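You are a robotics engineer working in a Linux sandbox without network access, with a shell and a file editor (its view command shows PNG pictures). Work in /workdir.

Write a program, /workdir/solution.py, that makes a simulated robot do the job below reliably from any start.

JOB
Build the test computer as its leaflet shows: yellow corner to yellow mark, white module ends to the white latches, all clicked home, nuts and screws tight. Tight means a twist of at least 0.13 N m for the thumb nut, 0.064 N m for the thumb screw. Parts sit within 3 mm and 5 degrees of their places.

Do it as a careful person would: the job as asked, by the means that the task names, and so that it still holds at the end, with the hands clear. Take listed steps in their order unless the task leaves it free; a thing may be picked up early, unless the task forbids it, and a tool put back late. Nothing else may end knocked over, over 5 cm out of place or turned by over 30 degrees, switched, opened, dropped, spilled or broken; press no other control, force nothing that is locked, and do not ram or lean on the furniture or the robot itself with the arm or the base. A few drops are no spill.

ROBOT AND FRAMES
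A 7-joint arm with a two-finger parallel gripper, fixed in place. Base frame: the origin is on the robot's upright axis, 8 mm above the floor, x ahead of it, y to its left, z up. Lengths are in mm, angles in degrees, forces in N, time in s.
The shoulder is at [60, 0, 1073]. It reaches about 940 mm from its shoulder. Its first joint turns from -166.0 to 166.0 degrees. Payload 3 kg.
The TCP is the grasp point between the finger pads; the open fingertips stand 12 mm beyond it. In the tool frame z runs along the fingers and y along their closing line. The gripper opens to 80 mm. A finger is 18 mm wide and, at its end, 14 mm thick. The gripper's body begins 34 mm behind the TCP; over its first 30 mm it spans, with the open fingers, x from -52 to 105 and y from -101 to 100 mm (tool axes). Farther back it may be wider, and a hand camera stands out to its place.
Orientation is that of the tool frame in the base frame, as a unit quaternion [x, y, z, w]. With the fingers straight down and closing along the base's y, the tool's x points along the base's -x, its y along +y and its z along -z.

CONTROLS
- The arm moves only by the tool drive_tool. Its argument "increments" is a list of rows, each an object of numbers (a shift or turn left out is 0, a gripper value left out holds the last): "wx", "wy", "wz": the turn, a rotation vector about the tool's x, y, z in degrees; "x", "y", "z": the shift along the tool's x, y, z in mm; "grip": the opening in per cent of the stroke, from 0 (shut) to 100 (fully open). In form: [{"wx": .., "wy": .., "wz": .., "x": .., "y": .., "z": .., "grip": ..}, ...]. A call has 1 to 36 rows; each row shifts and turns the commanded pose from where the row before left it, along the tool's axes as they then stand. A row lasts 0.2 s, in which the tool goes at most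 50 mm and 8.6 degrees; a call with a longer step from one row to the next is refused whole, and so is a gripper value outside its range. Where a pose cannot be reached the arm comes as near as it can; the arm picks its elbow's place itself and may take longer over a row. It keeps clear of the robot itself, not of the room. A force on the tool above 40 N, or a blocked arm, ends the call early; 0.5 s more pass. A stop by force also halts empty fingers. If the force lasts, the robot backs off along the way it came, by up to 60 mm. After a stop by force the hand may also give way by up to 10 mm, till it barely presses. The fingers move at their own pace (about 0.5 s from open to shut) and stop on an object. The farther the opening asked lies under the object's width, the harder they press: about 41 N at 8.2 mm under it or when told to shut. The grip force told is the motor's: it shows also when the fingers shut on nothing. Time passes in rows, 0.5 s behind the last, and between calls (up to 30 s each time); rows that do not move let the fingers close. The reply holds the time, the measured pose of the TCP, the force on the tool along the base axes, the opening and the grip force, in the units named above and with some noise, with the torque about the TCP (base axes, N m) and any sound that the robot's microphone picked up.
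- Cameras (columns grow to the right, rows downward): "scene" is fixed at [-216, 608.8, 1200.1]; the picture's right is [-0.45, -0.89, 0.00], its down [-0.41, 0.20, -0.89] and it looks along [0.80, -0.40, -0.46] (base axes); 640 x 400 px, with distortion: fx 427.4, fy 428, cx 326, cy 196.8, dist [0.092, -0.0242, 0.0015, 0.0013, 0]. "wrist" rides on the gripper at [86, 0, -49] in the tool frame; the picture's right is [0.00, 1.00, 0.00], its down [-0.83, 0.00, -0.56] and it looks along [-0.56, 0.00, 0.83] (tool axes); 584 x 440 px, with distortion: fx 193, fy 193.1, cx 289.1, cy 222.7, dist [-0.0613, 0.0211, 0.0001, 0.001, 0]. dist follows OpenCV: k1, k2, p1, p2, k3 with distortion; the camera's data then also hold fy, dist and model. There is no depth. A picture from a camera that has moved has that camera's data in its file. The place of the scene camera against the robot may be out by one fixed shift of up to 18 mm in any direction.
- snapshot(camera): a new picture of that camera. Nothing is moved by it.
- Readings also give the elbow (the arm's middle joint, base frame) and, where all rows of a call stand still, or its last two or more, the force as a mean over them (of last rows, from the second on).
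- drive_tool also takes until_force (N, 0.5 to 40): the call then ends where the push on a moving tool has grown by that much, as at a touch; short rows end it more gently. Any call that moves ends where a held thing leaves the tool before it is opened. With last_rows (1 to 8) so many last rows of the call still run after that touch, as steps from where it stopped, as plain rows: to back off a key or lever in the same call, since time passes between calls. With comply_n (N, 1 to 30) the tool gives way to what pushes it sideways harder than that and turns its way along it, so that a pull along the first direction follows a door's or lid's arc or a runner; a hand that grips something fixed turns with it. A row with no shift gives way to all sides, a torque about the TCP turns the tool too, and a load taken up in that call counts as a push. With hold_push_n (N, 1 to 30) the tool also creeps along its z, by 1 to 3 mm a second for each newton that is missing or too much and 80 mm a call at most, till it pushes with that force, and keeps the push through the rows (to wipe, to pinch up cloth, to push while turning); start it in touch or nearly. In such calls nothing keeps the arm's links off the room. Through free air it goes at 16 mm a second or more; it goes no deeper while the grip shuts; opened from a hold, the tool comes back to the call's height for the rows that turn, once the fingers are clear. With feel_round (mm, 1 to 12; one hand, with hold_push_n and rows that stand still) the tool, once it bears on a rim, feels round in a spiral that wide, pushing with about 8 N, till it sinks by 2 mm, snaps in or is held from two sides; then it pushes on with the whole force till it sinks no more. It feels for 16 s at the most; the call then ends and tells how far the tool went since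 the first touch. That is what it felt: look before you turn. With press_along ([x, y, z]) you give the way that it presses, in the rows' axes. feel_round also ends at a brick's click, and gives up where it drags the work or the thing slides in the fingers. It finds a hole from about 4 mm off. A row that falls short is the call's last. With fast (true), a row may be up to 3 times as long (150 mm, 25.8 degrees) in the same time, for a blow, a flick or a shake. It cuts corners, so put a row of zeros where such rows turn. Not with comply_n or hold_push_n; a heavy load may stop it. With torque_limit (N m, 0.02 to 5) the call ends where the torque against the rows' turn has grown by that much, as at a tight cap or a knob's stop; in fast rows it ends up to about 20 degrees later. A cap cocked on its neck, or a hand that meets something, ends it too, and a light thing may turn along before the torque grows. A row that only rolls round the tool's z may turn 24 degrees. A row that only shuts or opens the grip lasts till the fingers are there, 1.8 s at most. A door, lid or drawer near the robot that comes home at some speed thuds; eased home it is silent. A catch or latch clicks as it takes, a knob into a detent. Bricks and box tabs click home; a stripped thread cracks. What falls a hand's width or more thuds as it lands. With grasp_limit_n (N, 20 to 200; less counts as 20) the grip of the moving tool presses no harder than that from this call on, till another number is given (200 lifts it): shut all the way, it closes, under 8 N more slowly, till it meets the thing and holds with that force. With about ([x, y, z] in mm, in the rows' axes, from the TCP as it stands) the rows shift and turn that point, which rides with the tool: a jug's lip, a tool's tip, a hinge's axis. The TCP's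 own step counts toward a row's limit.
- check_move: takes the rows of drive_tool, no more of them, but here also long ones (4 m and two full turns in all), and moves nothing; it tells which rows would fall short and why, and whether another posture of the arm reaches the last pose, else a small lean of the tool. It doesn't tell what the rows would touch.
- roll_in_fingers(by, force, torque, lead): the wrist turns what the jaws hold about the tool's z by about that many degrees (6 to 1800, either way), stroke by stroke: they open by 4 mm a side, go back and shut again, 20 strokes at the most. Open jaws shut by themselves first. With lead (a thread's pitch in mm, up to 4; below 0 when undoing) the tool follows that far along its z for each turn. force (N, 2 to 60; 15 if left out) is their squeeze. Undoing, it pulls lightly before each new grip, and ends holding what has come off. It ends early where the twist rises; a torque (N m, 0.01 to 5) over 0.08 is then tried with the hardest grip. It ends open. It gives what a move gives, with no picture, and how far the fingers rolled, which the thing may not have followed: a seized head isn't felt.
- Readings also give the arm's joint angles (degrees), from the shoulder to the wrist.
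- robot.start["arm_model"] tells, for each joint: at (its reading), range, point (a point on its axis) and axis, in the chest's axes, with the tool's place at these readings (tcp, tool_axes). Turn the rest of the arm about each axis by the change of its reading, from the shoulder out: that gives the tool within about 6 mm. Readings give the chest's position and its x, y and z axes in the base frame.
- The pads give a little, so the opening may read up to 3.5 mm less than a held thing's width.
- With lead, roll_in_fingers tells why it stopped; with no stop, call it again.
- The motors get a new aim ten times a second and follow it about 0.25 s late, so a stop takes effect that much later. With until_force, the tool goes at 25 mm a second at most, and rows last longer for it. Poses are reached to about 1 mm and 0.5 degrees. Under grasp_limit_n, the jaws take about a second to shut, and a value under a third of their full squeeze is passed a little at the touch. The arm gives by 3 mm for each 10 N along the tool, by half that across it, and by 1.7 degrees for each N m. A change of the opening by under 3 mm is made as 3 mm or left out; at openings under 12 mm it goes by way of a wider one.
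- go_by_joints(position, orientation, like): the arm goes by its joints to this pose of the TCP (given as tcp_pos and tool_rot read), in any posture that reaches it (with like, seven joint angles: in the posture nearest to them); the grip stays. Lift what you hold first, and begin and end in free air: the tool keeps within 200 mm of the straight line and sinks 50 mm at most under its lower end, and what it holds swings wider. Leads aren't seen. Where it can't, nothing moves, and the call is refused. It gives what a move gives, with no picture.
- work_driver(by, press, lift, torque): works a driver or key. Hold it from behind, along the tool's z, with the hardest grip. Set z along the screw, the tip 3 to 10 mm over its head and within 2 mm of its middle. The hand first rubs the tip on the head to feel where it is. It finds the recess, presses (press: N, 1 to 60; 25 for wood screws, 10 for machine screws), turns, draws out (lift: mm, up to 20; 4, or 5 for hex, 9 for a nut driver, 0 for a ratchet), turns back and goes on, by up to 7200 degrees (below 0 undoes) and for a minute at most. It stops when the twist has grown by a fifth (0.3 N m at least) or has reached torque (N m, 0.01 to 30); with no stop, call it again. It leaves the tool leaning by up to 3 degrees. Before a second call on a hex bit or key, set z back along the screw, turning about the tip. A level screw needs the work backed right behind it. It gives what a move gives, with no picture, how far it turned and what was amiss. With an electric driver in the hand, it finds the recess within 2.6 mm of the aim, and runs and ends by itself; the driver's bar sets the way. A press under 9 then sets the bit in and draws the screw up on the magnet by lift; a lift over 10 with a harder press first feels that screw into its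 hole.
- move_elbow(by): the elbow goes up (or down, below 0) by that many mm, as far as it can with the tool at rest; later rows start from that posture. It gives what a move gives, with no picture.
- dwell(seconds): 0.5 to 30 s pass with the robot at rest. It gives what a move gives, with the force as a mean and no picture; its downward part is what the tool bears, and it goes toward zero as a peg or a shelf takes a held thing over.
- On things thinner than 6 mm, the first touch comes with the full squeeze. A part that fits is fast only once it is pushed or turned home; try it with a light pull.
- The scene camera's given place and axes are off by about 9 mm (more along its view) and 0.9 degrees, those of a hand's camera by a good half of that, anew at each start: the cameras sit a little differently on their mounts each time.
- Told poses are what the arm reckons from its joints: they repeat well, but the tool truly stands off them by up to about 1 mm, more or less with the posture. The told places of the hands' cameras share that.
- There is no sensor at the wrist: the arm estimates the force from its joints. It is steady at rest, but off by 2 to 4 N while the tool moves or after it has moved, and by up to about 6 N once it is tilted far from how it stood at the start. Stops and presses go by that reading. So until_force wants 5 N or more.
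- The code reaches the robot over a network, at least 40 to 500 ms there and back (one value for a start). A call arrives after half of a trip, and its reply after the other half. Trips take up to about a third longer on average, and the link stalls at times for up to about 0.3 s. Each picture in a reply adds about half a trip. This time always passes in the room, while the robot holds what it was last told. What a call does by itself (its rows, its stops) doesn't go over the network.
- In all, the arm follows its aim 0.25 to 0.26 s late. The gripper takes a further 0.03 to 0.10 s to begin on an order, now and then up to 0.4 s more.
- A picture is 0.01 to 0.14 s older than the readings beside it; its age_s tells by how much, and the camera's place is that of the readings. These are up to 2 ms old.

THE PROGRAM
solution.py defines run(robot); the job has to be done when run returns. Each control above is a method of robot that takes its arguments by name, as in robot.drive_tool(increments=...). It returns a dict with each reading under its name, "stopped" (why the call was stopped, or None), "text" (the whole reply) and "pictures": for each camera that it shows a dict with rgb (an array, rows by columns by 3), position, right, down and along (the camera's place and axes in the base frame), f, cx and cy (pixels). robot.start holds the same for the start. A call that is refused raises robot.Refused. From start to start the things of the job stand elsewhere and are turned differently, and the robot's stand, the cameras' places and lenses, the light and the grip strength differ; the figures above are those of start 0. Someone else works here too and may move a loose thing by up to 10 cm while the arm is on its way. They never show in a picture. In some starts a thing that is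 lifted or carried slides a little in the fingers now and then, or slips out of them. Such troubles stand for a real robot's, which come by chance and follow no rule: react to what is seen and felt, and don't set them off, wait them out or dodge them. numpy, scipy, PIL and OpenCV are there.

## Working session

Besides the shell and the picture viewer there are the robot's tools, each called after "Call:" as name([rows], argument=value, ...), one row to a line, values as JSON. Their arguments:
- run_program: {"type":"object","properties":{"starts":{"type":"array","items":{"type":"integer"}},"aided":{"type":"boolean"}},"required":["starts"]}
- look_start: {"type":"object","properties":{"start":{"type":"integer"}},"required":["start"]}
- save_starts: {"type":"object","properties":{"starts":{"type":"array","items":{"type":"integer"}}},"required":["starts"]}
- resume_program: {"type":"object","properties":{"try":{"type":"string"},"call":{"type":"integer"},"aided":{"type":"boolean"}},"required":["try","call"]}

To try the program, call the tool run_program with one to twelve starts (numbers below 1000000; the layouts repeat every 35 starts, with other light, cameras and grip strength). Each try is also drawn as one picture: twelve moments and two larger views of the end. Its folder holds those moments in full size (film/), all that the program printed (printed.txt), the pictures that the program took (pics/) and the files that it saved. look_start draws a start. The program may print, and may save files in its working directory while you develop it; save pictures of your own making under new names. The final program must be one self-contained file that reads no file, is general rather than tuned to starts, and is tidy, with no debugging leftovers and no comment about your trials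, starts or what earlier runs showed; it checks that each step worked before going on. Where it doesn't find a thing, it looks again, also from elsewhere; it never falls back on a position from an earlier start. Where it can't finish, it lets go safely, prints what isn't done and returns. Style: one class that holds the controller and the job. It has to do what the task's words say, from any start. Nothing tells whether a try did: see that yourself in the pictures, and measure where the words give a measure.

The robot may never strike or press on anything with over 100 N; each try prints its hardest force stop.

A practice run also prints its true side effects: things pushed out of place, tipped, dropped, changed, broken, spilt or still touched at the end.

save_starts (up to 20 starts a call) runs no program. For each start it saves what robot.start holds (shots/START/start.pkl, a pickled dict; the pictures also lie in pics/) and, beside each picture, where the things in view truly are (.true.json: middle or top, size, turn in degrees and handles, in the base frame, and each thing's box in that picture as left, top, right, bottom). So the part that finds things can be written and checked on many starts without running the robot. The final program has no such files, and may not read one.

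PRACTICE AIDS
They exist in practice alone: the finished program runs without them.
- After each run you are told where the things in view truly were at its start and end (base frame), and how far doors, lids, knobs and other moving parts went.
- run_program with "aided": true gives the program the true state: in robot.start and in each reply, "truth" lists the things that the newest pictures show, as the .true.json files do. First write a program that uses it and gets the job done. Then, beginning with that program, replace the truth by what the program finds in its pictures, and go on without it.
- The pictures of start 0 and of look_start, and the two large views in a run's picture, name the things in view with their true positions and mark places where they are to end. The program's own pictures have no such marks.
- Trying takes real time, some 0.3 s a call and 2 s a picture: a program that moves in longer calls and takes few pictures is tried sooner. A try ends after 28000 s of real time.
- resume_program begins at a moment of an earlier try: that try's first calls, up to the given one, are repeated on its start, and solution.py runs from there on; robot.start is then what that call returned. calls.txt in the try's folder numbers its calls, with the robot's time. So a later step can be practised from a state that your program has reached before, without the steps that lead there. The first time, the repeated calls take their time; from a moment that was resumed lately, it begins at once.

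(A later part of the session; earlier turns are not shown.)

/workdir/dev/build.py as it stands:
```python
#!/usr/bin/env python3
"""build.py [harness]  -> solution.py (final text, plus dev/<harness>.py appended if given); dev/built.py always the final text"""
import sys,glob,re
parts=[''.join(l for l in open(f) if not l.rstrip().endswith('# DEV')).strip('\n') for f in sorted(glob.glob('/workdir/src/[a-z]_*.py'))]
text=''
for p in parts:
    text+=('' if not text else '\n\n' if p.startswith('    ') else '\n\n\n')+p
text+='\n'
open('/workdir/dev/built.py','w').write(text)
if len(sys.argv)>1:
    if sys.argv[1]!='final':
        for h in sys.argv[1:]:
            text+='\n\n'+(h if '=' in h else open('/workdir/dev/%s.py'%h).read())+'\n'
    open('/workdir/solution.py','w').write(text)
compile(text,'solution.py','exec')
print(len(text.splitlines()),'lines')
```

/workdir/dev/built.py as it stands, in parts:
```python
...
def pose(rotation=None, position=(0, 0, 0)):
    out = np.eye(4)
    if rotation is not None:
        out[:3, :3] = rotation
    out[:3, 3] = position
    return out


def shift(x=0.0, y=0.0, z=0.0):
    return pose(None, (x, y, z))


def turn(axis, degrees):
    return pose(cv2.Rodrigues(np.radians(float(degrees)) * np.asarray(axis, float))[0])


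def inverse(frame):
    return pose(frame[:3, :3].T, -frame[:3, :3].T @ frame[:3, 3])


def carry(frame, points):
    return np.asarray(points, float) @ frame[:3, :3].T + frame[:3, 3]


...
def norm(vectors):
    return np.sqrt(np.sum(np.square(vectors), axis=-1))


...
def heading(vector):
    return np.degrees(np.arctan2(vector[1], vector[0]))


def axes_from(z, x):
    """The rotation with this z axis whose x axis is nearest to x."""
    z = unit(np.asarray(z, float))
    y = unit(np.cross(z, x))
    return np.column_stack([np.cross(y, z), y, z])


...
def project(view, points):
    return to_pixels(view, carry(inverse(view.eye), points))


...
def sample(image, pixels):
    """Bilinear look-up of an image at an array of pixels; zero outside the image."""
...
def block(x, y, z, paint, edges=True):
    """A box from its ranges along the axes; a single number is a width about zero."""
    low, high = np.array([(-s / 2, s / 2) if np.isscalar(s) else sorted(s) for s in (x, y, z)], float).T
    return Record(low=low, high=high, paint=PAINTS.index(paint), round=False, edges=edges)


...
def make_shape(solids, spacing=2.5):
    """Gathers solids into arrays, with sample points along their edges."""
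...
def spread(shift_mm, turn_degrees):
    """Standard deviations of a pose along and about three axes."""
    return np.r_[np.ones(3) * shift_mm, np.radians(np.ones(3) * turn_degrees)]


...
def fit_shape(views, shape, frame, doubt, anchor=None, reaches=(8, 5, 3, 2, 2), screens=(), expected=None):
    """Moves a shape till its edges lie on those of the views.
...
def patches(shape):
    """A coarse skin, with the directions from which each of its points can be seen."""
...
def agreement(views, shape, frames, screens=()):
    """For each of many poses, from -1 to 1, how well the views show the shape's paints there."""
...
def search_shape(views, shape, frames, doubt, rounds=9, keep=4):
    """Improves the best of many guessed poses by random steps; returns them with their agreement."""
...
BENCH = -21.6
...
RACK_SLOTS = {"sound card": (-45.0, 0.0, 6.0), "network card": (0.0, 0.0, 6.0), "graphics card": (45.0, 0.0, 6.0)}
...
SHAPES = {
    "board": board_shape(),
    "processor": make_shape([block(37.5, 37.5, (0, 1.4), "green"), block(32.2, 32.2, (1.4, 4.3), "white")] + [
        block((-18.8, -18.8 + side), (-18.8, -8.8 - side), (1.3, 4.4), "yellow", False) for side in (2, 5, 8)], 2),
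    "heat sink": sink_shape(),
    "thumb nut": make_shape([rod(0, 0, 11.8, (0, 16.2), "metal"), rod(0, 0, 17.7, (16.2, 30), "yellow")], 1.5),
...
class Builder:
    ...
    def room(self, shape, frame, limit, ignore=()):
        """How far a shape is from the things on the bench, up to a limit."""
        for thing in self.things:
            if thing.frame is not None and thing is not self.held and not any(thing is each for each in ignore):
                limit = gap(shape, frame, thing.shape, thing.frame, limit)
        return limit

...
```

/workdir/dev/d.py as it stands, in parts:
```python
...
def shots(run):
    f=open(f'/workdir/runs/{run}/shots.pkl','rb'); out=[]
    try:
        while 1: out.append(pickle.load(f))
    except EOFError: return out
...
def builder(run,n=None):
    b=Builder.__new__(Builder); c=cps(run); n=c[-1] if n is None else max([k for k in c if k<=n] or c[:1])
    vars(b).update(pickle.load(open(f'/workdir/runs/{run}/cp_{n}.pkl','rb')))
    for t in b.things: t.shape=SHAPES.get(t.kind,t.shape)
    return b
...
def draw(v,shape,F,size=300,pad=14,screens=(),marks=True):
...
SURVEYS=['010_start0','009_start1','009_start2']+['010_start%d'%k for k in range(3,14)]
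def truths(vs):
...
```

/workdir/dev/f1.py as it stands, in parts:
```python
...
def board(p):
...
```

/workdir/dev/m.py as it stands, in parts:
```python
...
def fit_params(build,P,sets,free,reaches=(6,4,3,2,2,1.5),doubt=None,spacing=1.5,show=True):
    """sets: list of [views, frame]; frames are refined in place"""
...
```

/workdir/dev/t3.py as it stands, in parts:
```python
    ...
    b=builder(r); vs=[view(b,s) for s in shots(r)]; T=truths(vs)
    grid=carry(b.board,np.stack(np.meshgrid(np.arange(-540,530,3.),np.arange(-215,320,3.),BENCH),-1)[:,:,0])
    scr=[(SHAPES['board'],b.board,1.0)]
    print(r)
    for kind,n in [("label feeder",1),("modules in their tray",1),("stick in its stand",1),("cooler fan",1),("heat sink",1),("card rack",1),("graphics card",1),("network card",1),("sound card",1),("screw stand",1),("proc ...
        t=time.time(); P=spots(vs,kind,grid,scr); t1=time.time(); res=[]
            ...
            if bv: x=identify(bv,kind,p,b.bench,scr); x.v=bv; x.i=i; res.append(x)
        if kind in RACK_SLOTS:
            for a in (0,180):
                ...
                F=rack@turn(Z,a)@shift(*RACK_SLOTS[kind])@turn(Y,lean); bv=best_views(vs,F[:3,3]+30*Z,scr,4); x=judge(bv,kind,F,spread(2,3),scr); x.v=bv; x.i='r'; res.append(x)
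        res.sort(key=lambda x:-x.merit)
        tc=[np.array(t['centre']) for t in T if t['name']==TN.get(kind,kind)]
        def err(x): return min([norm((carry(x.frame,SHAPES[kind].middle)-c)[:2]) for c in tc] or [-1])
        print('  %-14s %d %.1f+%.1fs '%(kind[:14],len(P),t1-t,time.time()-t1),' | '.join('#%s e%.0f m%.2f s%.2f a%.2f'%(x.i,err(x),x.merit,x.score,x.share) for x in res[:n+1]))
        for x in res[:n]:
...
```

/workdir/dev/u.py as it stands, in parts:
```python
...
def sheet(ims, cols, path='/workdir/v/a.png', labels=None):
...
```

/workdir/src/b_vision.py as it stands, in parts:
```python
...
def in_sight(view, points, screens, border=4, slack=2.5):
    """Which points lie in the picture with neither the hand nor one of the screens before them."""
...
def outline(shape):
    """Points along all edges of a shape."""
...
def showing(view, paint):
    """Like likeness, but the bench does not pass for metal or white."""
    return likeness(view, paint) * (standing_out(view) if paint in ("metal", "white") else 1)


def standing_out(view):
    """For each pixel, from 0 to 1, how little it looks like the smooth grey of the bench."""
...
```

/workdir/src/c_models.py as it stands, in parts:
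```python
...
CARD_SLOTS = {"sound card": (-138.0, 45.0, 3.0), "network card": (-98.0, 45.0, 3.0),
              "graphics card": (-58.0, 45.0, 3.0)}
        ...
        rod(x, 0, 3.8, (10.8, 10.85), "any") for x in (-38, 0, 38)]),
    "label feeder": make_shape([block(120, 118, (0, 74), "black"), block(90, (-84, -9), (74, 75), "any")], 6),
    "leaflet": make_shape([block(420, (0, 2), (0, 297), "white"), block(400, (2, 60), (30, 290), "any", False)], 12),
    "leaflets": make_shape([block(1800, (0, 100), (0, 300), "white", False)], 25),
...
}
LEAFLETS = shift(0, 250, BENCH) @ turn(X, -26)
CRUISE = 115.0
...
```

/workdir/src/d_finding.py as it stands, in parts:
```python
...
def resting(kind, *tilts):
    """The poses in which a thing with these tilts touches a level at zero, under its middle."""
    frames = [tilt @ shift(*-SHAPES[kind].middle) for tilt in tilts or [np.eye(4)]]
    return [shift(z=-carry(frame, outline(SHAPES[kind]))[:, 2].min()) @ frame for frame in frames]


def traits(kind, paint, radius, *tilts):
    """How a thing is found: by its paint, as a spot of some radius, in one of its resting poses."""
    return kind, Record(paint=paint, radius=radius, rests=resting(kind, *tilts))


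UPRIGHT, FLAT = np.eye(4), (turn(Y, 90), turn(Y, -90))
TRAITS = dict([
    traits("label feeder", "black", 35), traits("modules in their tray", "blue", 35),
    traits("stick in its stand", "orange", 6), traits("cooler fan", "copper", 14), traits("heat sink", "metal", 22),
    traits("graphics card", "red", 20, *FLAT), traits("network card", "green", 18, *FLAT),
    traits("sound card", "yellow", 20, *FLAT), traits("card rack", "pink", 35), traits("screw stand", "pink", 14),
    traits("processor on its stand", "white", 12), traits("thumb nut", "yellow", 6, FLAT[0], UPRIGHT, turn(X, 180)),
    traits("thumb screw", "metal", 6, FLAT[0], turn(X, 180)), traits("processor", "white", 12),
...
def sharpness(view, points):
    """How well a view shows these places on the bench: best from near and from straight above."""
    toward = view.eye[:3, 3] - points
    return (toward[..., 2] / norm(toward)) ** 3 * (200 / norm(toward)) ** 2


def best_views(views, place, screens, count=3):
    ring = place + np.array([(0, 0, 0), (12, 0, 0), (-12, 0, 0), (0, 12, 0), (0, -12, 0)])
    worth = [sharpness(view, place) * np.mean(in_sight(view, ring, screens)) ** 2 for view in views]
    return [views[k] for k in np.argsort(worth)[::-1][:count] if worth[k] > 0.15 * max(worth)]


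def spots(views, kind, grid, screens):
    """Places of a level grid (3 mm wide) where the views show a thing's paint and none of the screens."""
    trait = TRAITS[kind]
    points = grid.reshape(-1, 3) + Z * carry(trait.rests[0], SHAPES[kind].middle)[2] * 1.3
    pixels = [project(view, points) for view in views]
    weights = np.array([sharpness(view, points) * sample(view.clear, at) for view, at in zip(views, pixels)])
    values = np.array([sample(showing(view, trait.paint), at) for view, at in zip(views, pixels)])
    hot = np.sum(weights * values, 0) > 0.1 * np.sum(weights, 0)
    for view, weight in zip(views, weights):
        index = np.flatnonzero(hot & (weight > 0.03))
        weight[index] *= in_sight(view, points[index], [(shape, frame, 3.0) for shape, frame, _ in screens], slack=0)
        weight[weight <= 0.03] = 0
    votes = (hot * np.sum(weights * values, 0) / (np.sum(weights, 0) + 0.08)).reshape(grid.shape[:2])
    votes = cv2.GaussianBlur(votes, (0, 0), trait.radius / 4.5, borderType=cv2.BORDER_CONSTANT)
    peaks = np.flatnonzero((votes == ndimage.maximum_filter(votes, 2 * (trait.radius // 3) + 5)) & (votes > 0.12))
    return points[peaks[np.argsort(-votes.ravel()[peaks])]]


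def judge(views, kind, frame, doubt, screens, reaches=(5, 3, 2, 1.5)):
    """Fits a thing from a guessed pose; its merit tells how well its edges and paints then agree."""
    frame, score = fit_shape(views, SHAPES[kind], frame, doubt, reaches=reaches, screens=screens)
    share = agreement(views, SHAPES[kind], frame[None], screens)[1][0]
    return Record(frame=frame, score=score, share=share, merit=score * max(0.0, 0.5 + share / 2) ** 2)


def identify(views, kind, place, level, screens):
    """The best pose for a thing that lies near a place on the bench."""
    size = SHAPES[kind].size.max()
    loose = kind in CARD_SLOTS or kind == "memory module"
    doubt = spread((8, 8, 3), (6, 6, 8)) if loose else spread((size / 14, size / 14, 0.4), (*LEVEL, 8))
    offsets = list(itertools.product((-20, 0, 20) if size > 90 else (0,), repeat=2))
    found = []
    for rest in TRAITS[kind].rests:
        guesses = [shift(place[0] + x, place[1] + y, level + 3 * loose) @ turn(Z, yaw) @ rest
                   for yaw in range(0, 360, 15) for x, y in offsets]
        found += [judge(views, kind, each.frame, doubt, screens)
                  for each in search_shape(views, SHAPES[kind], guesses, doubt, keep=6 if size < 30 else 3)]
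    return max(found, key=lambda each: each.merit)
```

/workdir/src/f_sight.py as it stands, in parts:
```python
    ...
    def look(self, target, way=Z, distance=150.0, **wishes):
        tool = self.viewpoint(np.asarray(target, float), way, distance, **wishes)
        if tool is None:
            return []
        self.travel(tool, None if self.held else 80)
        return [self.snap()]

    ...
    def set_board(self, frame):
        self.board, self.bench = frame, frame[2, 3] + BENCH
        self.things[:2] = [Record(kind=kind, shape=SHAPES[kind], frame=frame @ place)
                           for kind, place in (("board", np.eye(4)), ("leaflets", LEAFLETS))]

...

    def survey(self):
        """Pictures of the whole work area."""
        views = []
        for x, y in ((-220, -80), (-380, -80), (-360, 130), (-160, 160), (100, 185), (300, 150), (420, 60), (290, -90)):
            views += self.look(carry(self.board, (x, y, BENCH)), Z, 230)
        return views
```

```bash
cd /workdir && python3 - <<'EOF'
s=open('src/d_finding.py').read()
s=s.replace('''    votes = cv2.GaussianBlur(votes, (0, 0), trait.radius / 4.5, borderType=cv2.BORDER_CONSTANT)
''','''    votes, around = (cv2.GaussianBlur(votes, (0, 0), trait.radius / share) for share in (4.5, 1.5))
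    votes -= trait.lone * around
''')
s=s.replace('''    return kind, Record(paint=paint, radius=radius, rests=resting(kind, *tilts))''','''    return kind, Record(paint=paint, radius=radius, rests=resting(kind, *tilts), lone=1.3 * (paint in ("metal", "any")))''')
s=s.replace('''"red", 20, *FLAT)''','''"red", 20, UPRIGHT, *FLAT)''').replace('''"green", 18, *FLAT)''','''"green", 18, UPRIGHT, *FLAT)''').replace('''"yellow", 20, *FLAT)''','''"yellow", 20, UPRIGHT, *FLAT)''')
s=s.replace('"white", 12)','"any", 16)')
s=s.replace('''    return Record(frame=frame, score=score, share=share, merit=score * max(0.0, 0.5 + share / 2) ** 2)
''','''    spill = surroundings(views, SHAPES[kind], frame, TRAITS[kind].paint, screens)
    return Record(frame=frame, score=score, share=share, spill=spill,
                  merit=score * ((0.5 + share / 2) * (1 - spill)) ** 2)
''')
s=s.replace('''def judge(''','''def surroundings(views, shape, frame, paint, screens):
    """The share of a band round a shape's outline that shows a paint, other things left out."""
    values = []
    for view in views:
        middle = carry(frame, shape.middle)
        facing = pose(axes_from(middle - view.eye[:3, 3], view.eye[:3, 0]), middle)
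        points = carry(frame, outline(shape))
        ways = carry(facing, [(np.cos(angle), np.sin(angle), 0) for angle in np.arange(24) * np.pi / 12]) - middle
        corners = points[np.argmax(points @ ways.T, axis=0)] + 9 * ways
        band = np.vstack([corners + share * (np.roll(corners, 1, axis=0) - corners) for share in (0, 0.25, 0.5, 0.75)])
        band = band[in_sight(view, band, [(other, place, 3.0) for other, place, _ in screens], slack=-30)]
        values.append(sample(showing(view, paint), project(view, band)))
    return np.sum(np.concatenate(values)) / (sum(map(len, values)) + 10)


def judge(''')
s=s.replace("level + 3 * loose","level + 5 * loose")
open('src/d_finding.py','w').write(s)
s=open('src/b_vision.py').read()
s=s.replace('''(standing_out(view) if paint in ("metal", "white") else 1)''','''(standing_out(view) if paint in ("metal", "any") else 1)''').replace("does not pass for metal or white","does not pass for metal or for any paint")
open('src/b_vision.py','w').write(s)
s=open('dev/t3.py').read()
a=s.index("        if kind in RACK_SLOTS"); b=s.index("        res.sort")
s=s[:a]+s[b:]
s=s.replace('("card rack",1),("graphics card",1),("network card",1),("sound card",1)','("graphics card",1),("network card",1),("sound card",1),("card rack",1)').replace('("heat sink",1),','').replace('("thumb nut",2)','("heat sink",1),("thumb nut",2)')
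s=s.replace("a%.2f'%(x.i,err(x),x.merit,x.score,x.share)","a%.2f p%.2f'%(x.i,err(x),x.merit,x.score,x.share,x.spill)").replace("res[:n+1]))","res[:n+1]).replace('0.','.'))")
s=s.replace("-540,530","-480,525").replace("-215,320","-200,310")
open('dev/t3.py','w').write(s)
EOF
export OMP_NUM_THREADS=1 OPENBLAS_NUM_THREADS=1; python3 dev/build.py; python3 dev/t3.py 3 7 9
```

```text
1146 lines
010_start3
  label feeder   22 0.3+0.3s  #1 e-1 m.03 s.20 a.84 p.59 | #0 e-1 m.02 s.13 a.32 p.42
  modules in the 1 0.1+0.3s  #0 e-1 m.06 s.26 a-.02 p.00
  stick in its s 1 0.1+0.1s  #0 e1 m.17 s.31 a.48 p.00
  cooler fan     3 0.1+0.5s  #0 e1 m.41 s.53 a.76 p.00 | #2 e777 m.00 s.04 a-.43 p.06
  graphics card  3 0.1+1.9s  #0 e1 m.21 s.33 a.59 p.00 | #1 e29 m.07 s.14 a.40 p.01
  network card   2 0.1+1.0s  #0 e10 m.03 s.16 a-.18 p.00 | #1 e868 m.02 s.10 a-.07 p.00
  sound card     3 0.1+1.2s  #1 e1 m.15 s.36 a.29 p.00 | #0 e438 m.07 s.13 a.47 p.00
  card rack      2 0.1+0.4s  #0 e-1 m.18 s.37 a.38 p.00 | #1 e-1 m.02 s.10 a-.08 p.03
  screw stand    3 0.1+0.4s  #0 e-1 m.62 s.63 a.98 p.00 | #1 e-1 m.00 s.07 a-.54 p.04
  processor on i 24 0.3+0.7s  #3 e0 m.06 s.20 a.11 p.00 | #1 e175 m.00 s.01 a-.10 p.03
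  heat sink      19 0.3+0.5s  #2 e1 m.19 s.52 a.21 p.01 | #1 e122 m.04 s.09 a.56 p.08
  thumb nut      2 0.1+0.8s  #1 e0 m.21 s.40 a.44 p.00 | #0 e0 m.19 s.37 a.44 p.00
  thumb screw    53 0.3+2.7s  #0 e4 m.25 s.28 a.94 p.03 | #3 e537 m.25 s.28 a.97 p.05 | #1 e1 m.20 s.29 a.65 p.00 | #4 e470 m.17 s.27 a.69 p.06
010_start7
  label feeder   20 0.2+0.5s  #1 e-1 m.06 s.16 a.45 p.14 | #2 e-1 m.04 s.14 a.20 p.15
  modules in the 1 0.1+0.3s  #0 e-1 m.19 s.34 a.50 p.00
  stick in its s 2 0.1+0.2s  #0 e1 m.25 s.38 a.63 p.00 | #1 e736 m.04 s.08 a.33 p.02
  cooler fan     2 0.1+0.3s  #0 e1 m.52 s.58 a.89 p.00 | #1 e705 m.01 s.07 a-.45 p.00
  graphics card  3 0.1+1.9s  #0 e0 m.19 s.36 a.47 p.00 | #1 e0 m.19 s.36 a.47 p.00
  network card   2 0.1+1.0s  #0 e1 m.33 s.43 a.76 p.00 | #1 e815 m.02 s.11 a-.02 p.13
  sound card     1 0.1+0.6s  #0 e461 m.08 s.12 a.60 p.00
  card rack      2 0.1+0.4s  #0 e-1 m.04 s.08 a.34 p.00 | #1 e-1 m.01 s.08 a-.20 p.02
  screw stand    3 0.1+0.5s  #0 e-1 m.61 s.62 a.98 p.00 | #1 e-1 m.13 s.19 a.68 p.00
  processor on i 27 0.4+0.9s  #2 e565 m.00 s.03 a-.08 p.14 | #1 e80 m.00 s.01 a-.04 p.00
  heat sink      16 0.3+0.7s  #0 e291 m.04 s.17 a.46 p.33 | #1 e104 m.03 s.12 a.41 p.22
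  thumb nut      7 0.1+2.1s  #0 e2 m.25 s.40 a.57 p.00 | #1 e1 m.21 s.44 a.39 p.00 | #4 e477 m.03 s.14 a-.09 p.00
  thumb screw    63 0.3+3.3s  #0 e2 m.22 s.33 a.65 p.00 | #1 e0 m.21 s.33 a.61 p.01 | #2 e78 m.20 s.29 a.83 p.09 | #3 e625 m.12 s.26 a.62 p.17
010_start9
  label feeder   16 0.2+0.5s  #2 e-1 m.09 s.28 a.61 p.29 | #3 e-1 m.03 s.10 a.10 p.03
  modules in the 1 0.1+0.3s  #0 e-1 m.07 s.25 a.05 p.00
  stick in its s 1 0.1+0.2s  #0 e0 m.14 s.26 a.46 p.00
  cooler fan     2 0.1+0.3s  #0 e1 m.32 s.42 a.74 p.00 | #1 e640 m.02 s.10 a-.19 p.00
  graphics card  3 0.1+1.8s  #1 e1 m.20 s.32 a.56 p.00 | #0 e1 m.16 s.25 a.59 p.00
  network card   3 0.1+1.1s  #1 e2 m.12 s.25 a.41 p.00 | #0 e5 m.09 s.19 a.36 p.00
  sound card     2 0.1+0.8s  #0 e25 m.25 s.33 a.75 p.00 | #1 e465 m.06 s.19 a.11 p.00
  card rack      2 0.1+0.4s  #0 e-1 m.51 s.54 a.95 p.00 | #1 e-1 m.02 s.10 a-.07 p.00
  screw stand    4 0.1+0.6s  #0 e-1 m.60 s.62 a.98 p.00 | #2 e-1 m.06 s.26 a.00 p.00
  processor on i 21 0.4+0.8s  #3 e0 m.04 s.17 a.04 p.01 | #1 e440 m.00 s.03 a-.07 p.10
  heat sink      15 0.3+0.6s  #1 e799 m.02 s.07 a.14 p.00 | #0 e329 m.02 s.09 a.37 p.31
  thumb nut      5 0.1+1.7s  #0 e339 m.21 s.24 a.87 p.00 | #1 e0 m.18 s.34 a.45 p.00 | #2 e0 m.15 s.36 a.30 p.00
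  thumb screw    64 0.3+3.3s  #1 e0 m.19 s.30 a.59 p.00 | #0 e1 m.17 s.26 a.62 p.00 | #2 e0 m.11 s.21 a.50 p.03 | #3 e686 m.10 s.21 a.76 p.21
```

View /workdir/v/a.png

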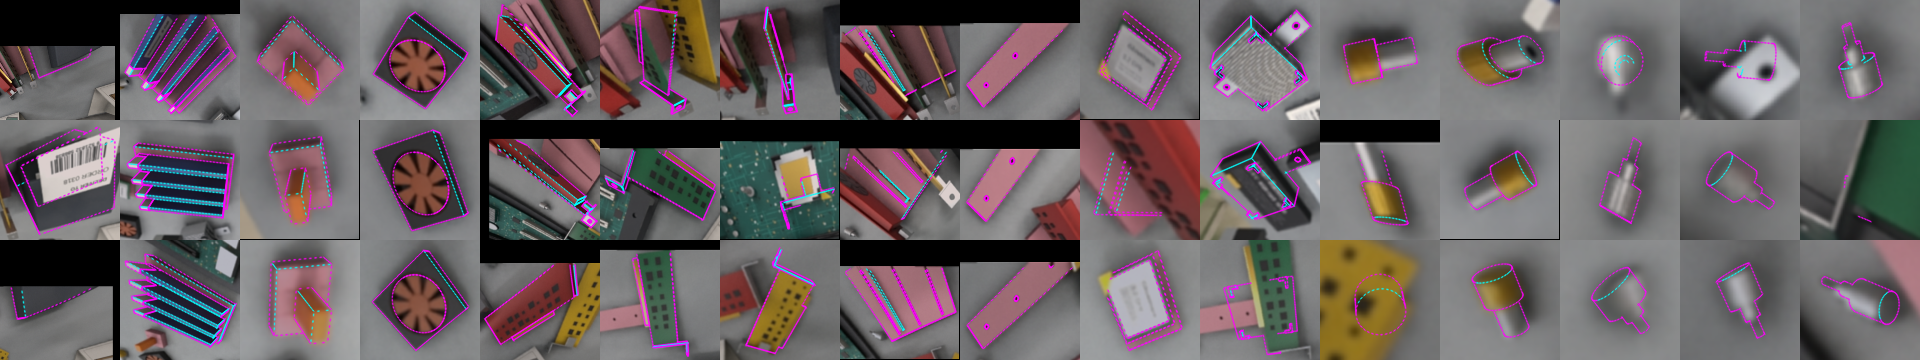

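```bash
cd /workdir && export OMP_NUM_THREADS=1 OPENBLAS_NUM_THREADS=1; cat > dev/f5.py <<'EOF'
from d import *
from m import fit_params
sets=[]
for r in SURVEYS[:5]:
    b=builder(r); vs=[view(b,s) for s in shots(r)]
    sets.append([vs[8:12],b.board@shift(-470,76,BENCH)])
def f(p): return [block((p.x0,p.x1),(p.y0,p.y1),(0,p.h),'black'),block(p.lw,(p.l0,p.l1),(p.lh-.3,p.lh),'white')]
P=fit_params(f,dict(x0=-60,x1=60,y0=-30,y1=59,h=60,lw=90,l0=-84,l1=-9,lh=75),sets,['x0','x1','y0','y1','h','lw','l0','l1','lh'],reaches=(14,12,10,8,6,4,3,2,2),doubt=spread(.3,.05),spacing=3)
sh=make_shape(f(Record(**P)))
sheet([draw(v,sh,s[1],300) for s in sets[:2] for v in s[0][:3]],6)
EOF
python3 dev/f5.py
```

```text
x0=-59.35, x1=59.40, y0=-49.34, y1=58.80, h=73.03, lw=90.56, l0=-83.19, l1=-7.74, lh=75.61
```

View /workdir/v/a.png

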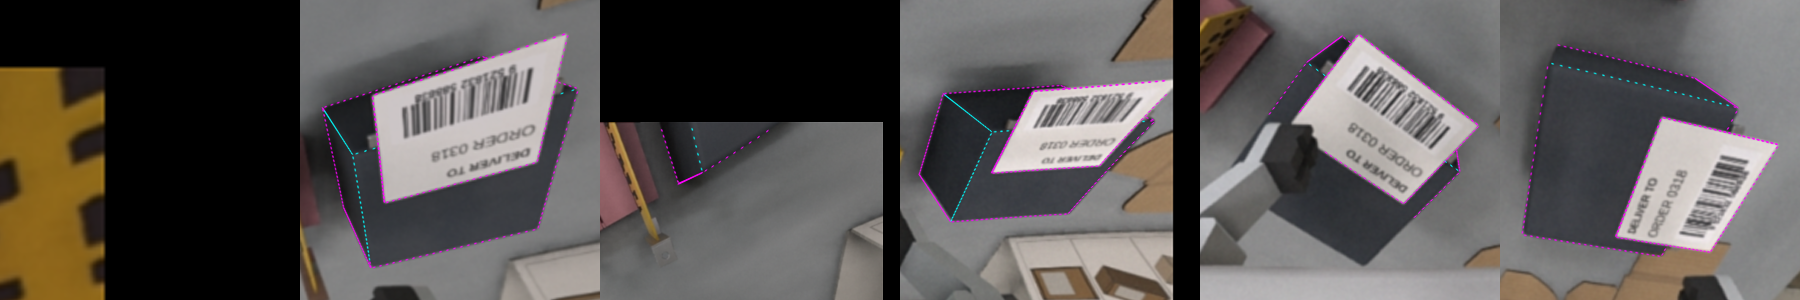

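```bash
cd /workdir && python3 - <<'EOF'
s=open('src/c_models.py').read()
s=s.replace('''[block(120, 118, (0, 74), "black"), block(90, (-84, -9), (74, 75), "any")], 6)''','''[block(119, (-49.5, 59), (0, 73.2), "black"), block(90, (-83.3, -8), (74.8, 75.4), "white")], 6)''')
a=s.index('    "leaflet": '); b=s.index('    "joint"')
s=s[:a]+'''    "leaflet": make_shape([block(420, (0, 1.4), (0, 297), "white")], 10),
    "backdrop": make_shape([block(1800, (0, 100), (0, 300), "any", False)], 25),
    "flanks": make_shape([block((side * 490, side * 1100), (0, 100), (0, 300), "any", False) for side in (-1, 1)], 25),
'''+s[b:]
s=s.replace('LEAFLETS = shift(0, 250, BENCH) @ turn(X, -26)','BACKDROP = shift(0, 250, BENCH) @ turn(X, -26.8)')
open('src/c_models.py','w').write(s)
s=open('src/d_finding.py').read()
a=s.index('def traits'); b=s.index('LEVEL =')
s=s[:a]+'''def traits(kind, paint, radius, usual, *tilts):
    """How a thing is found: as a spot of a paint and radius, in a resting pose, with about the usual merit."""
    return kind, Record(paint=paint, radius=radius, usual=usual, rests=resting(kind, *tilts))


UPRIGHT, ON_HEAD, FLAT = np.eye(4), turn(X, 180), (turn(Y, 90), turn(Y, -90))
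CARD_TILTS = (UPRIGHT, *FLAT, turn(Y, 55), turn(Y, -55))
TRAITS = dict([
    traits("label feeder", "black", 35, 0.2), traits("modules in their tray", "blue", 35, 0.1),
    traits("stick in its stand", "orange", 6, 0.18), traits("cooler fan", "copper", 14, 0.3),
    traits("screw stand", "pink", 14, 0.45), traits("card rack", "pink", 35, 0.25),
    traits("graphics card", "red", 20, 0.2, *CARD_TILTS), traits("sound card", "yellow", 20, 0.25, *CARD_TILTS),
    traits("network card", "green", 18, 0.2, *CARD_TILTS), traits("processor on its stand", "any", 16, 0.08),
    traits("heat sink", "metal", 22, 0.18), traits("thumb nut", "yellow", 6, 0.18, FLAT[0], UPRIGHT, ON_HEAD),
    traits("thumb screw", "metal", 6, 0.2, FLAT[0]), traits("processor", "any", 16, 0.1),
    traits("memory module", "blue", 16, 0.15, UPRIGHT, *FLAT),
    traits("boot stick", "orange", 7, 0.18, turn(X, 90), turn(Y, 90), ON_HEAD)])
'''+s[b:]
s=s.replace('''def best_views(views, place, screens, count=3):
    ring = place + np.array([(0, 0, 0), (12, 0, 0), (-12, 0, 0), (0, 12, 0), (0, -12, 0)])
''','''def best_views(views, kind, place, screens):
    count = 4 if kind in CARD_SLOTS else 3
    ring = place + np.array([Z / 2, X, -X, Y, -Y]) * (TRAITS[kind].radius + 6)
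''')
s=s.replace('''    values = np.array([sample(showing''','''    weights = np.where(weights > 0.03, weights, 0) ** (0.3 if kind in CARD_SLOTS else 1)
    values = np.array([sample(showing''').replace("hot & (weight > 0.03)","hot & (weight > 0)").replace("        weight[weight <= 0.03] = 0\n","")
s=s.replace("votes -= trait.lone * around",'votes -= around * (trait.paint in ("metal", "any"))').replace("(votes > 0.12)","(votes > 0.08)")
a=s.index('def judge')
s=s[:a]+'''def judge(views, kind, frame, doubt, screens, reaches=(5, 3, 2, 1.5)):
    """Fits a thing from a guessed pose; its merit tells how well its edges and paints then agree."""
    shape, trait = SHAPES[kind], TRAITS[kind]
    frame, score = fit_shape(views, shape, frame, doubt, reaches=reaches, screens=screens)
    (total,), (share,) = agreement(views, shape, frame[None], screens)
    spill = surroundings(views, shape, frame, trait.paint, screens)
    seen = min(1.0, abs(total) / (abs(share) + 1e-9) / (0.15 * patches(shape).area.sum()))
    return Record(frame=frame, score=score, share=share, spill=spill,  # DEVX
                  merit=score * seen * ((0.5 + share / 2) * (1 - spill)) ** 2 / trait.usual)


def leeway(kind):
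    """How far a resting thing may be from a guessed pose."""
    size = SHAPES[kind].size.max()
    if kind in CARD_SLOTS or kind == "memory module":
        return spread((8, 8, 3), (6, 6, 8))
    return spread((size / 14, size / 14, 0.4), (*LEVEL, 8))


def twins(kind, frame):
    """Poses in which a thing looks much the same."""
    flips, middle = [], SHAPES[kind].middle
    if kind in CARD_SLOTS:
        flips, middle = [turn(axis, 180) for axis in (X, Y, Z)], (SHAPES[kind].low[0] + SHAPES[kind].high[0]) / 2
    elif "processor" in kind:
        flips = [turn(Z, angle) for angle in (90, 180, 270)]
    elif "module" in kind:
        flips = [turn(Z, 180)]
    return [frame @ shift(*middle) @ flip @ shift(*-middle) for flip in flips]


def identify(views, kind, place, level, screens):
    """The best pose for a thing that rests near a place on the bench."""
    size, doubt = SHAPES[kind].size.max(), leeway(kind)
    offsets = list(itertools.product((-20, 0, 20) if size > 90 else (0,), repeat=2))
    found = []
    for rest in TRAITS[kind].rests:
        turned = [turn(Z, yaw) @ rest for yaw in range(0, 360, 15)]
        guesses = [shift(place[0] + x, place[1] + y, level + 5 * (doubt[2] > 1)) @ each
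                   for each in turned for x, y in offsets]
        found += search_shape(views, SHAPES[kind], guesses, doubt, keep=7 if size < 30 else 3)
    found = [judge(views, kind, each.frame, doubt, screens) for each in sorted(found, key=lambda each: -each.share)[:7]]
    best = max(found, key=lambda each: each.merit)
    if best.merit > 0.15:
        found += [judge(views, kind, frame, doubt, screens, (8, 5, 3, 2, 1.5))
                  for frame in [best.frame] + twins(kind, best.frame)]
    return max(found, key=lambda each: each.merit)
'''
open('src/d_finding.py','w').write(s)
s=open('src/f_sight.py').read()
s=s.replace('("leaflets", LEAFLETS)','("backdrop", BACKDROP)')
a=s.index('    def survey')
s=s[:a]+'''    def survey(self):
        """Pictures of the whole work area."""
        views = []
        for x, y in ((-220, -80), (-380, -80), (-360, 130), (-160, 160), (100, 185), (300, 150), (420, 60), (290, -90)):
            views += self.look(carry(self.board, (x, y, BENCH)), Z, 230)
        return views

    def add(self, kind, frame=None):
        self.things.append(Record(kind=kind, shape=SHAPES[kind], frame=frame, merit=0.0, fitted=False))
        return self.things[-1]

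    def screens(self, *but):
        return [(thing.shape, thing.frame, 1.0) for thing in self.things
                if thing.frame is not None and thing is not self.held and not any(thing is each for each in but)]

    def seek(self, thing, views, near=None):
        """The best pose for a thing that the views show, anywhere on the bench or near a place; or None."""
        xs, ys = np.arange(-490, 525, 3.0), np.arange(-205, 320, 3.0)
        if near is not None:
            x, y, _ = carry(inverse(self.board), near)
            xs, ys = xs[np.abs(xs - x) < 170], ys[np.abs(ys - y) < 170]
        grid = carry(self.board, np.stack(np.meshgrid(xs, ys, BENCH), axis=-1)[:, :, 0])
        kind, screens, found = thing.kind, self.screens(thing), []

        def consider(candidate):
            if self.room(thing.shape, candidate.frame, 1.0, [thing]) > -3:
                found.append(candidate)

        for frame in self.hunches(thing):
            chosen = best_views(views, kind, carry(frame, thing.shape.middle), screens)
            if chosen:
                consider(judge(chosen, kind, frame, leeway(kind), screens, (8, 5, 3, 2, 1.5)))
        for count, place in enumerate(spots(views, kind, grid, screens)[:20]):
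            if count > 1 and any(each.merit > 0.8 for each in found):
                break
            chosen = best_views(views, kind, place, screens)
            if chosen:
                consider(identify(chosen, kind, place, self.bench, screens))
        return max(found, key=lambda each: each.merit, default=None)

    def hunches(self, thing):
        """Poses worth a try: where a thing was last seen, and cards and their rack together."""
        frames = [] if thing.frame is None else [thing.frame]
        for other in self.things:
            if other.frame is not None and other.kind == "card rack" and thing.kind in RACK_SLOTS:
                frames += [other.frame @ turn(Z, yaw) @ shift(*RACK_SLOTS[thing.kind]) for yaw in (0, 180)]
            if other.frame is not None and other.kind in RACK_SLOTS and thing.kind == "card rack" and other.frame[2, 2] > 0.9:
                level = shift(*other.frame[:2, 3], self.bench) @ turn(Z, heading(other.frame[:, 1]) - 90)
                frames.append(level @ shift(x=-RACK_SLOTS[other.kind][0]))
        return frames

    def take_stock(self, views):
        """Finds the parts, and what stands round them; what was found first helps with the rest."""
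        shape, doubt = SHAPES["leaflet"], spread((40, 40, 0.5), (*LEVEL, 6))
        nearest = sorted(views, key=lambda view: -sharpness(view, (self.board @ BACKDROP)[:3, 3]))[:5]
        fits = [fit_shape(nearest, shape, self.board @ shift(x, y + 250) @ turn(Z, yaw) @ shift(y=-250) @ BACKDROP, doubt,
                          reaches=(14, 8, 4, 2), screens=self.screens()[:1])
                for x in (-40, 0, 40) for y in (-45, -15, 15) for yaw in (-5, 5)]
        self.things[1:] = []
        self.add("flanks", self.board @ BACKDROP)
        self.add("leaflet", max(fits, key=lambda fit: fit[1])[0])
        wanted = [self.add(kind) for kind in STOCK]
        for least in (0.45, 0.3, 0.3):
            for thing in wanted:
                if thing.merit < 1.0:
                    found = self.seek(thing, views)
                    thing.frame, thing.merit = (found.frame, found.merit) if found and found.merit > least else (None, 0)
            if least < 0.4 and all(thing.merit > 0.6 for thing in wanted):
                break
'''
open('src/f_sight.py','w').write(s)
s=open('src/d_finding.py').read()
s=s.replace("LEVEL =",'''STOCK = ["label feeder", "modules in their tray", "stick in its stand", "cooler fan", "screw stand", "graphics card",
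         "card rack", "sound card", "network card", "processor on its stand", "heat sink"] + 2 * ["thumb nut"] + 3 * ["thumb screw"]
LEVEL =''')
open('src/d_finding.py','w').write(s)
EOF
cat > dev/t3.py <<'EOF'
from d import *
from multiprocessing import Pool
TN={'modules in their tray':'memory holder','stick in its stand':'boot stick','processor on its stand':'processor'}
def job(r):
    b=builder(r,0); vs=[view(b,s) for s in shots(r)[:16]]; T=truths(vs); t0=time.time()
    b.take_stock(vs); out='%s %.0fs'%(r,time.time()-t0); ims=[]
    for t in b.things[2:]:
        k=''.join(w[:3] for w in t.kind.split()[:2])
        if t.frame is None: out+=' %s:NONE'%k; ims.append(np.zeros((9,9,3),np.uint8)); continue
        c=carry(t.frame,t.shape.middle)
        e=min([norm((c-x['centre'])[:2]) for x in T if x['name']==TN.get(t.kind,t.kind)] or [0])
        out+=' %s:%.1f'%(k,t.merit)+('(E%.0f)'%e if e>3.5 else '')
        v=best_views(vs,t.kind,c,[])[0] if t.kind in TRAITS else vs[11]
        ims.append(draw(v,t.shape,t.frame,105,8,b.screens(t)))
    print(out,flush=True); return ims
R=[SURVEYS[int(a)] if a.isdigit() else a for a in sys.argv[1:]] or SURVEYS
res=Pool(2).map(job,R,1); n=max(map(len,res))
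sheet([i for r in res for i in r+[r[0]*0]*(n-len(r))],n)
EOF
export OMP_NUM_THREADS=1 OPENBLAS_NUM_THREADS=1; python3 dev/build.py; timeout 570 python3 dev/t3.py
```

```text
1241 lines
010_start0 47s lea:0.0 labfee:NONE modin:1.2 stiin:1.4 coofan:1.4 scrsta:1.4 gracar:0.9 carrac:NONE soucar:NONE netcar:0.7(E11) proon:2.3 heasin:1.6 thunut:1.8 thunut:1.5 thuscr:1.8 thuscr:1.4 thuscr:0.8(E73)
009_start1 47s lea:0.0 labfee:0.5 modin:1.8 stiin:1.1 coofan:1.4 scrsta:1.5 gracar:1.5 carrac:NONE soucar:0.9(E4) netcar:0.4 proon:1.6 heasin:2.1 thunut:1.8 thunut:2.1 thuscr:1.5 thuscr:1.7 thuscr:1.7
009_start2 20s lea:0.0(E26) labfee:2.0(E12) modin:1.3 stiin:1.5 coofan:1.9 scrsta:1.6 gracar:1.7 carrac:1.7 soucar:1.7 netcar:1.7 proon:1.2 heasin:1.5 thunut:0.9(E519) thunut:1.2(E518) thuscr:1.6 thuscr:1.3 thuscr:1.2
010_start3 51s lea:0.0 labfee:NONE modin:0.6 stiin:0.9 coofan:1.4 scrsta:1.4 gracar:1.1 carrac:NONE soucar:0.5 netcar:NONE proon:0.9 heasin:1.1 thunut:1.2 thunut:1.1 thuscr:1.2 thuscr:1.0 thuscr:1.5(E486)
010_start4 37s lea:0.0 labfee:NONE modin:1.3 stiin:1.4 coofan:1.7 scrsta:1.4 gracar:1.2 carrac:NONE soucar:0.5 netcar:1.7 proon:1.2 heasin:1.7 thunut:1.7 thunut:1.8 thuscr:1.4 thuscr:1.4 thuscr:1.6(E139)
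010_start5 36s lea:0.0 labfee:NONE modin:0.9 stiin:1.4 coofan:1.6 scrsta:1.4 gracar:1.2 carrac:NONE soucar:2.2 netcar:1.7 proon:1.3 heasin:1.8 thunut:1.7 thunut:1.5 thuscr:1.2 thuscr:1.1 thuscr:0.8
010_start6 33s lea:0.0 labfee:2.3 modin:2.4 stiin:2.1 coofan:1.6 scrsta:1.5 gracar:1.0 carrac:NONE soucar:NONE netcar:1.9 proon:2.0 heasin:2.1 thunut:1.5 thunut:1.2 thuscr:1.9 thuscr:1.4 thuscr:1.4
010_start8 45s lea:0.0 labfee:1.5 modin:2.5 stiin:1.0 coofan:1.6 scrsta:1.4 gracar:0.8 carrac:NONE soucar:NONE netcar:NONE proon:1.3 heasin:1.0 thunut:1.5 thunut:1.2 thuscr:1.4 thuscr:1.3(E7) thuscr:0.9(E259)
010_start7 52s lea:0.0 labfee:NONE modin:1.9 stiin:1.4 coofan:1.7 scrsta:1.4 gracar:1.0 carrac:NONE soucar:0.6 netcar:1.6 proon:1.6 heasin:1.1 thunut:1.4 thunut:1.2 thuscr:1.1 thuscr:1.2 thuscr:1.5(E237)
010_start10 27s lea:0.0 labfee:1.8 modin:1.3 stiin:2.0 coofan:1.6 scrsta:1.5 gracar:1.1 carrac:NONE soucar:1.7 netcar:NONE proon:1.7 heasin:2.5 thunut:1.9 thunut:0.6(E17) thuscr:1.8 thuscr:1.2 thuscr:1.2(E136)
010_start9 75s lea:0.0 labfee:NONE modin:0.7 stiin:0.8 coofan:1.1 scrsta:1.1 gracar:1.0 carrac:2.0 soucar:1.4 netcar:0.9(E85) proon:0.6 heasin:0.9 thunut:1.0 thunut:0.8 thuscr:0.8 thuscr:1.0 thuscr:0.9(E187)
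010_start11 63s lea:0.0 labfee:NONE modin:1.3 stiin:1.5 coofan:1.5 scrsta:1.3 gracar:0.8 carrac:NONE soucar:NONE netcar:NONE proon:1.2 heasin:1.4 thunut:1.3 thunut:1.0 thuscr:1.3(E309) thuscr:0.9(E294) thuscr:1.6(E495)
010_start12 30s lea:0.0 labfee:1.6 modin:1.5 stiin:1.5 coofan:1.5 scrsta:1.4 gracar:1.3 carrac:NONE soucar:0.3 netcar:1.4 proon:0.9 heasin:2.2 thunut:1.5 thunut:1.5 thuscr:1.1 thuscr:0.9 thuscr:1.9(E388)
010_start13 48s lea:0.0 labfee:1.8 modin:1.2 stiin:1.4 coofan:1.3 scrsta:1.3 gracar:0.9 carrac:NONE soucar:1.9 netcar:NONE proon:0.8 heasin:1.6 thunut:1.3(E632) thunut:1.8 thuscr:1.4 thuscr:1.4 thuscr:1.2
```

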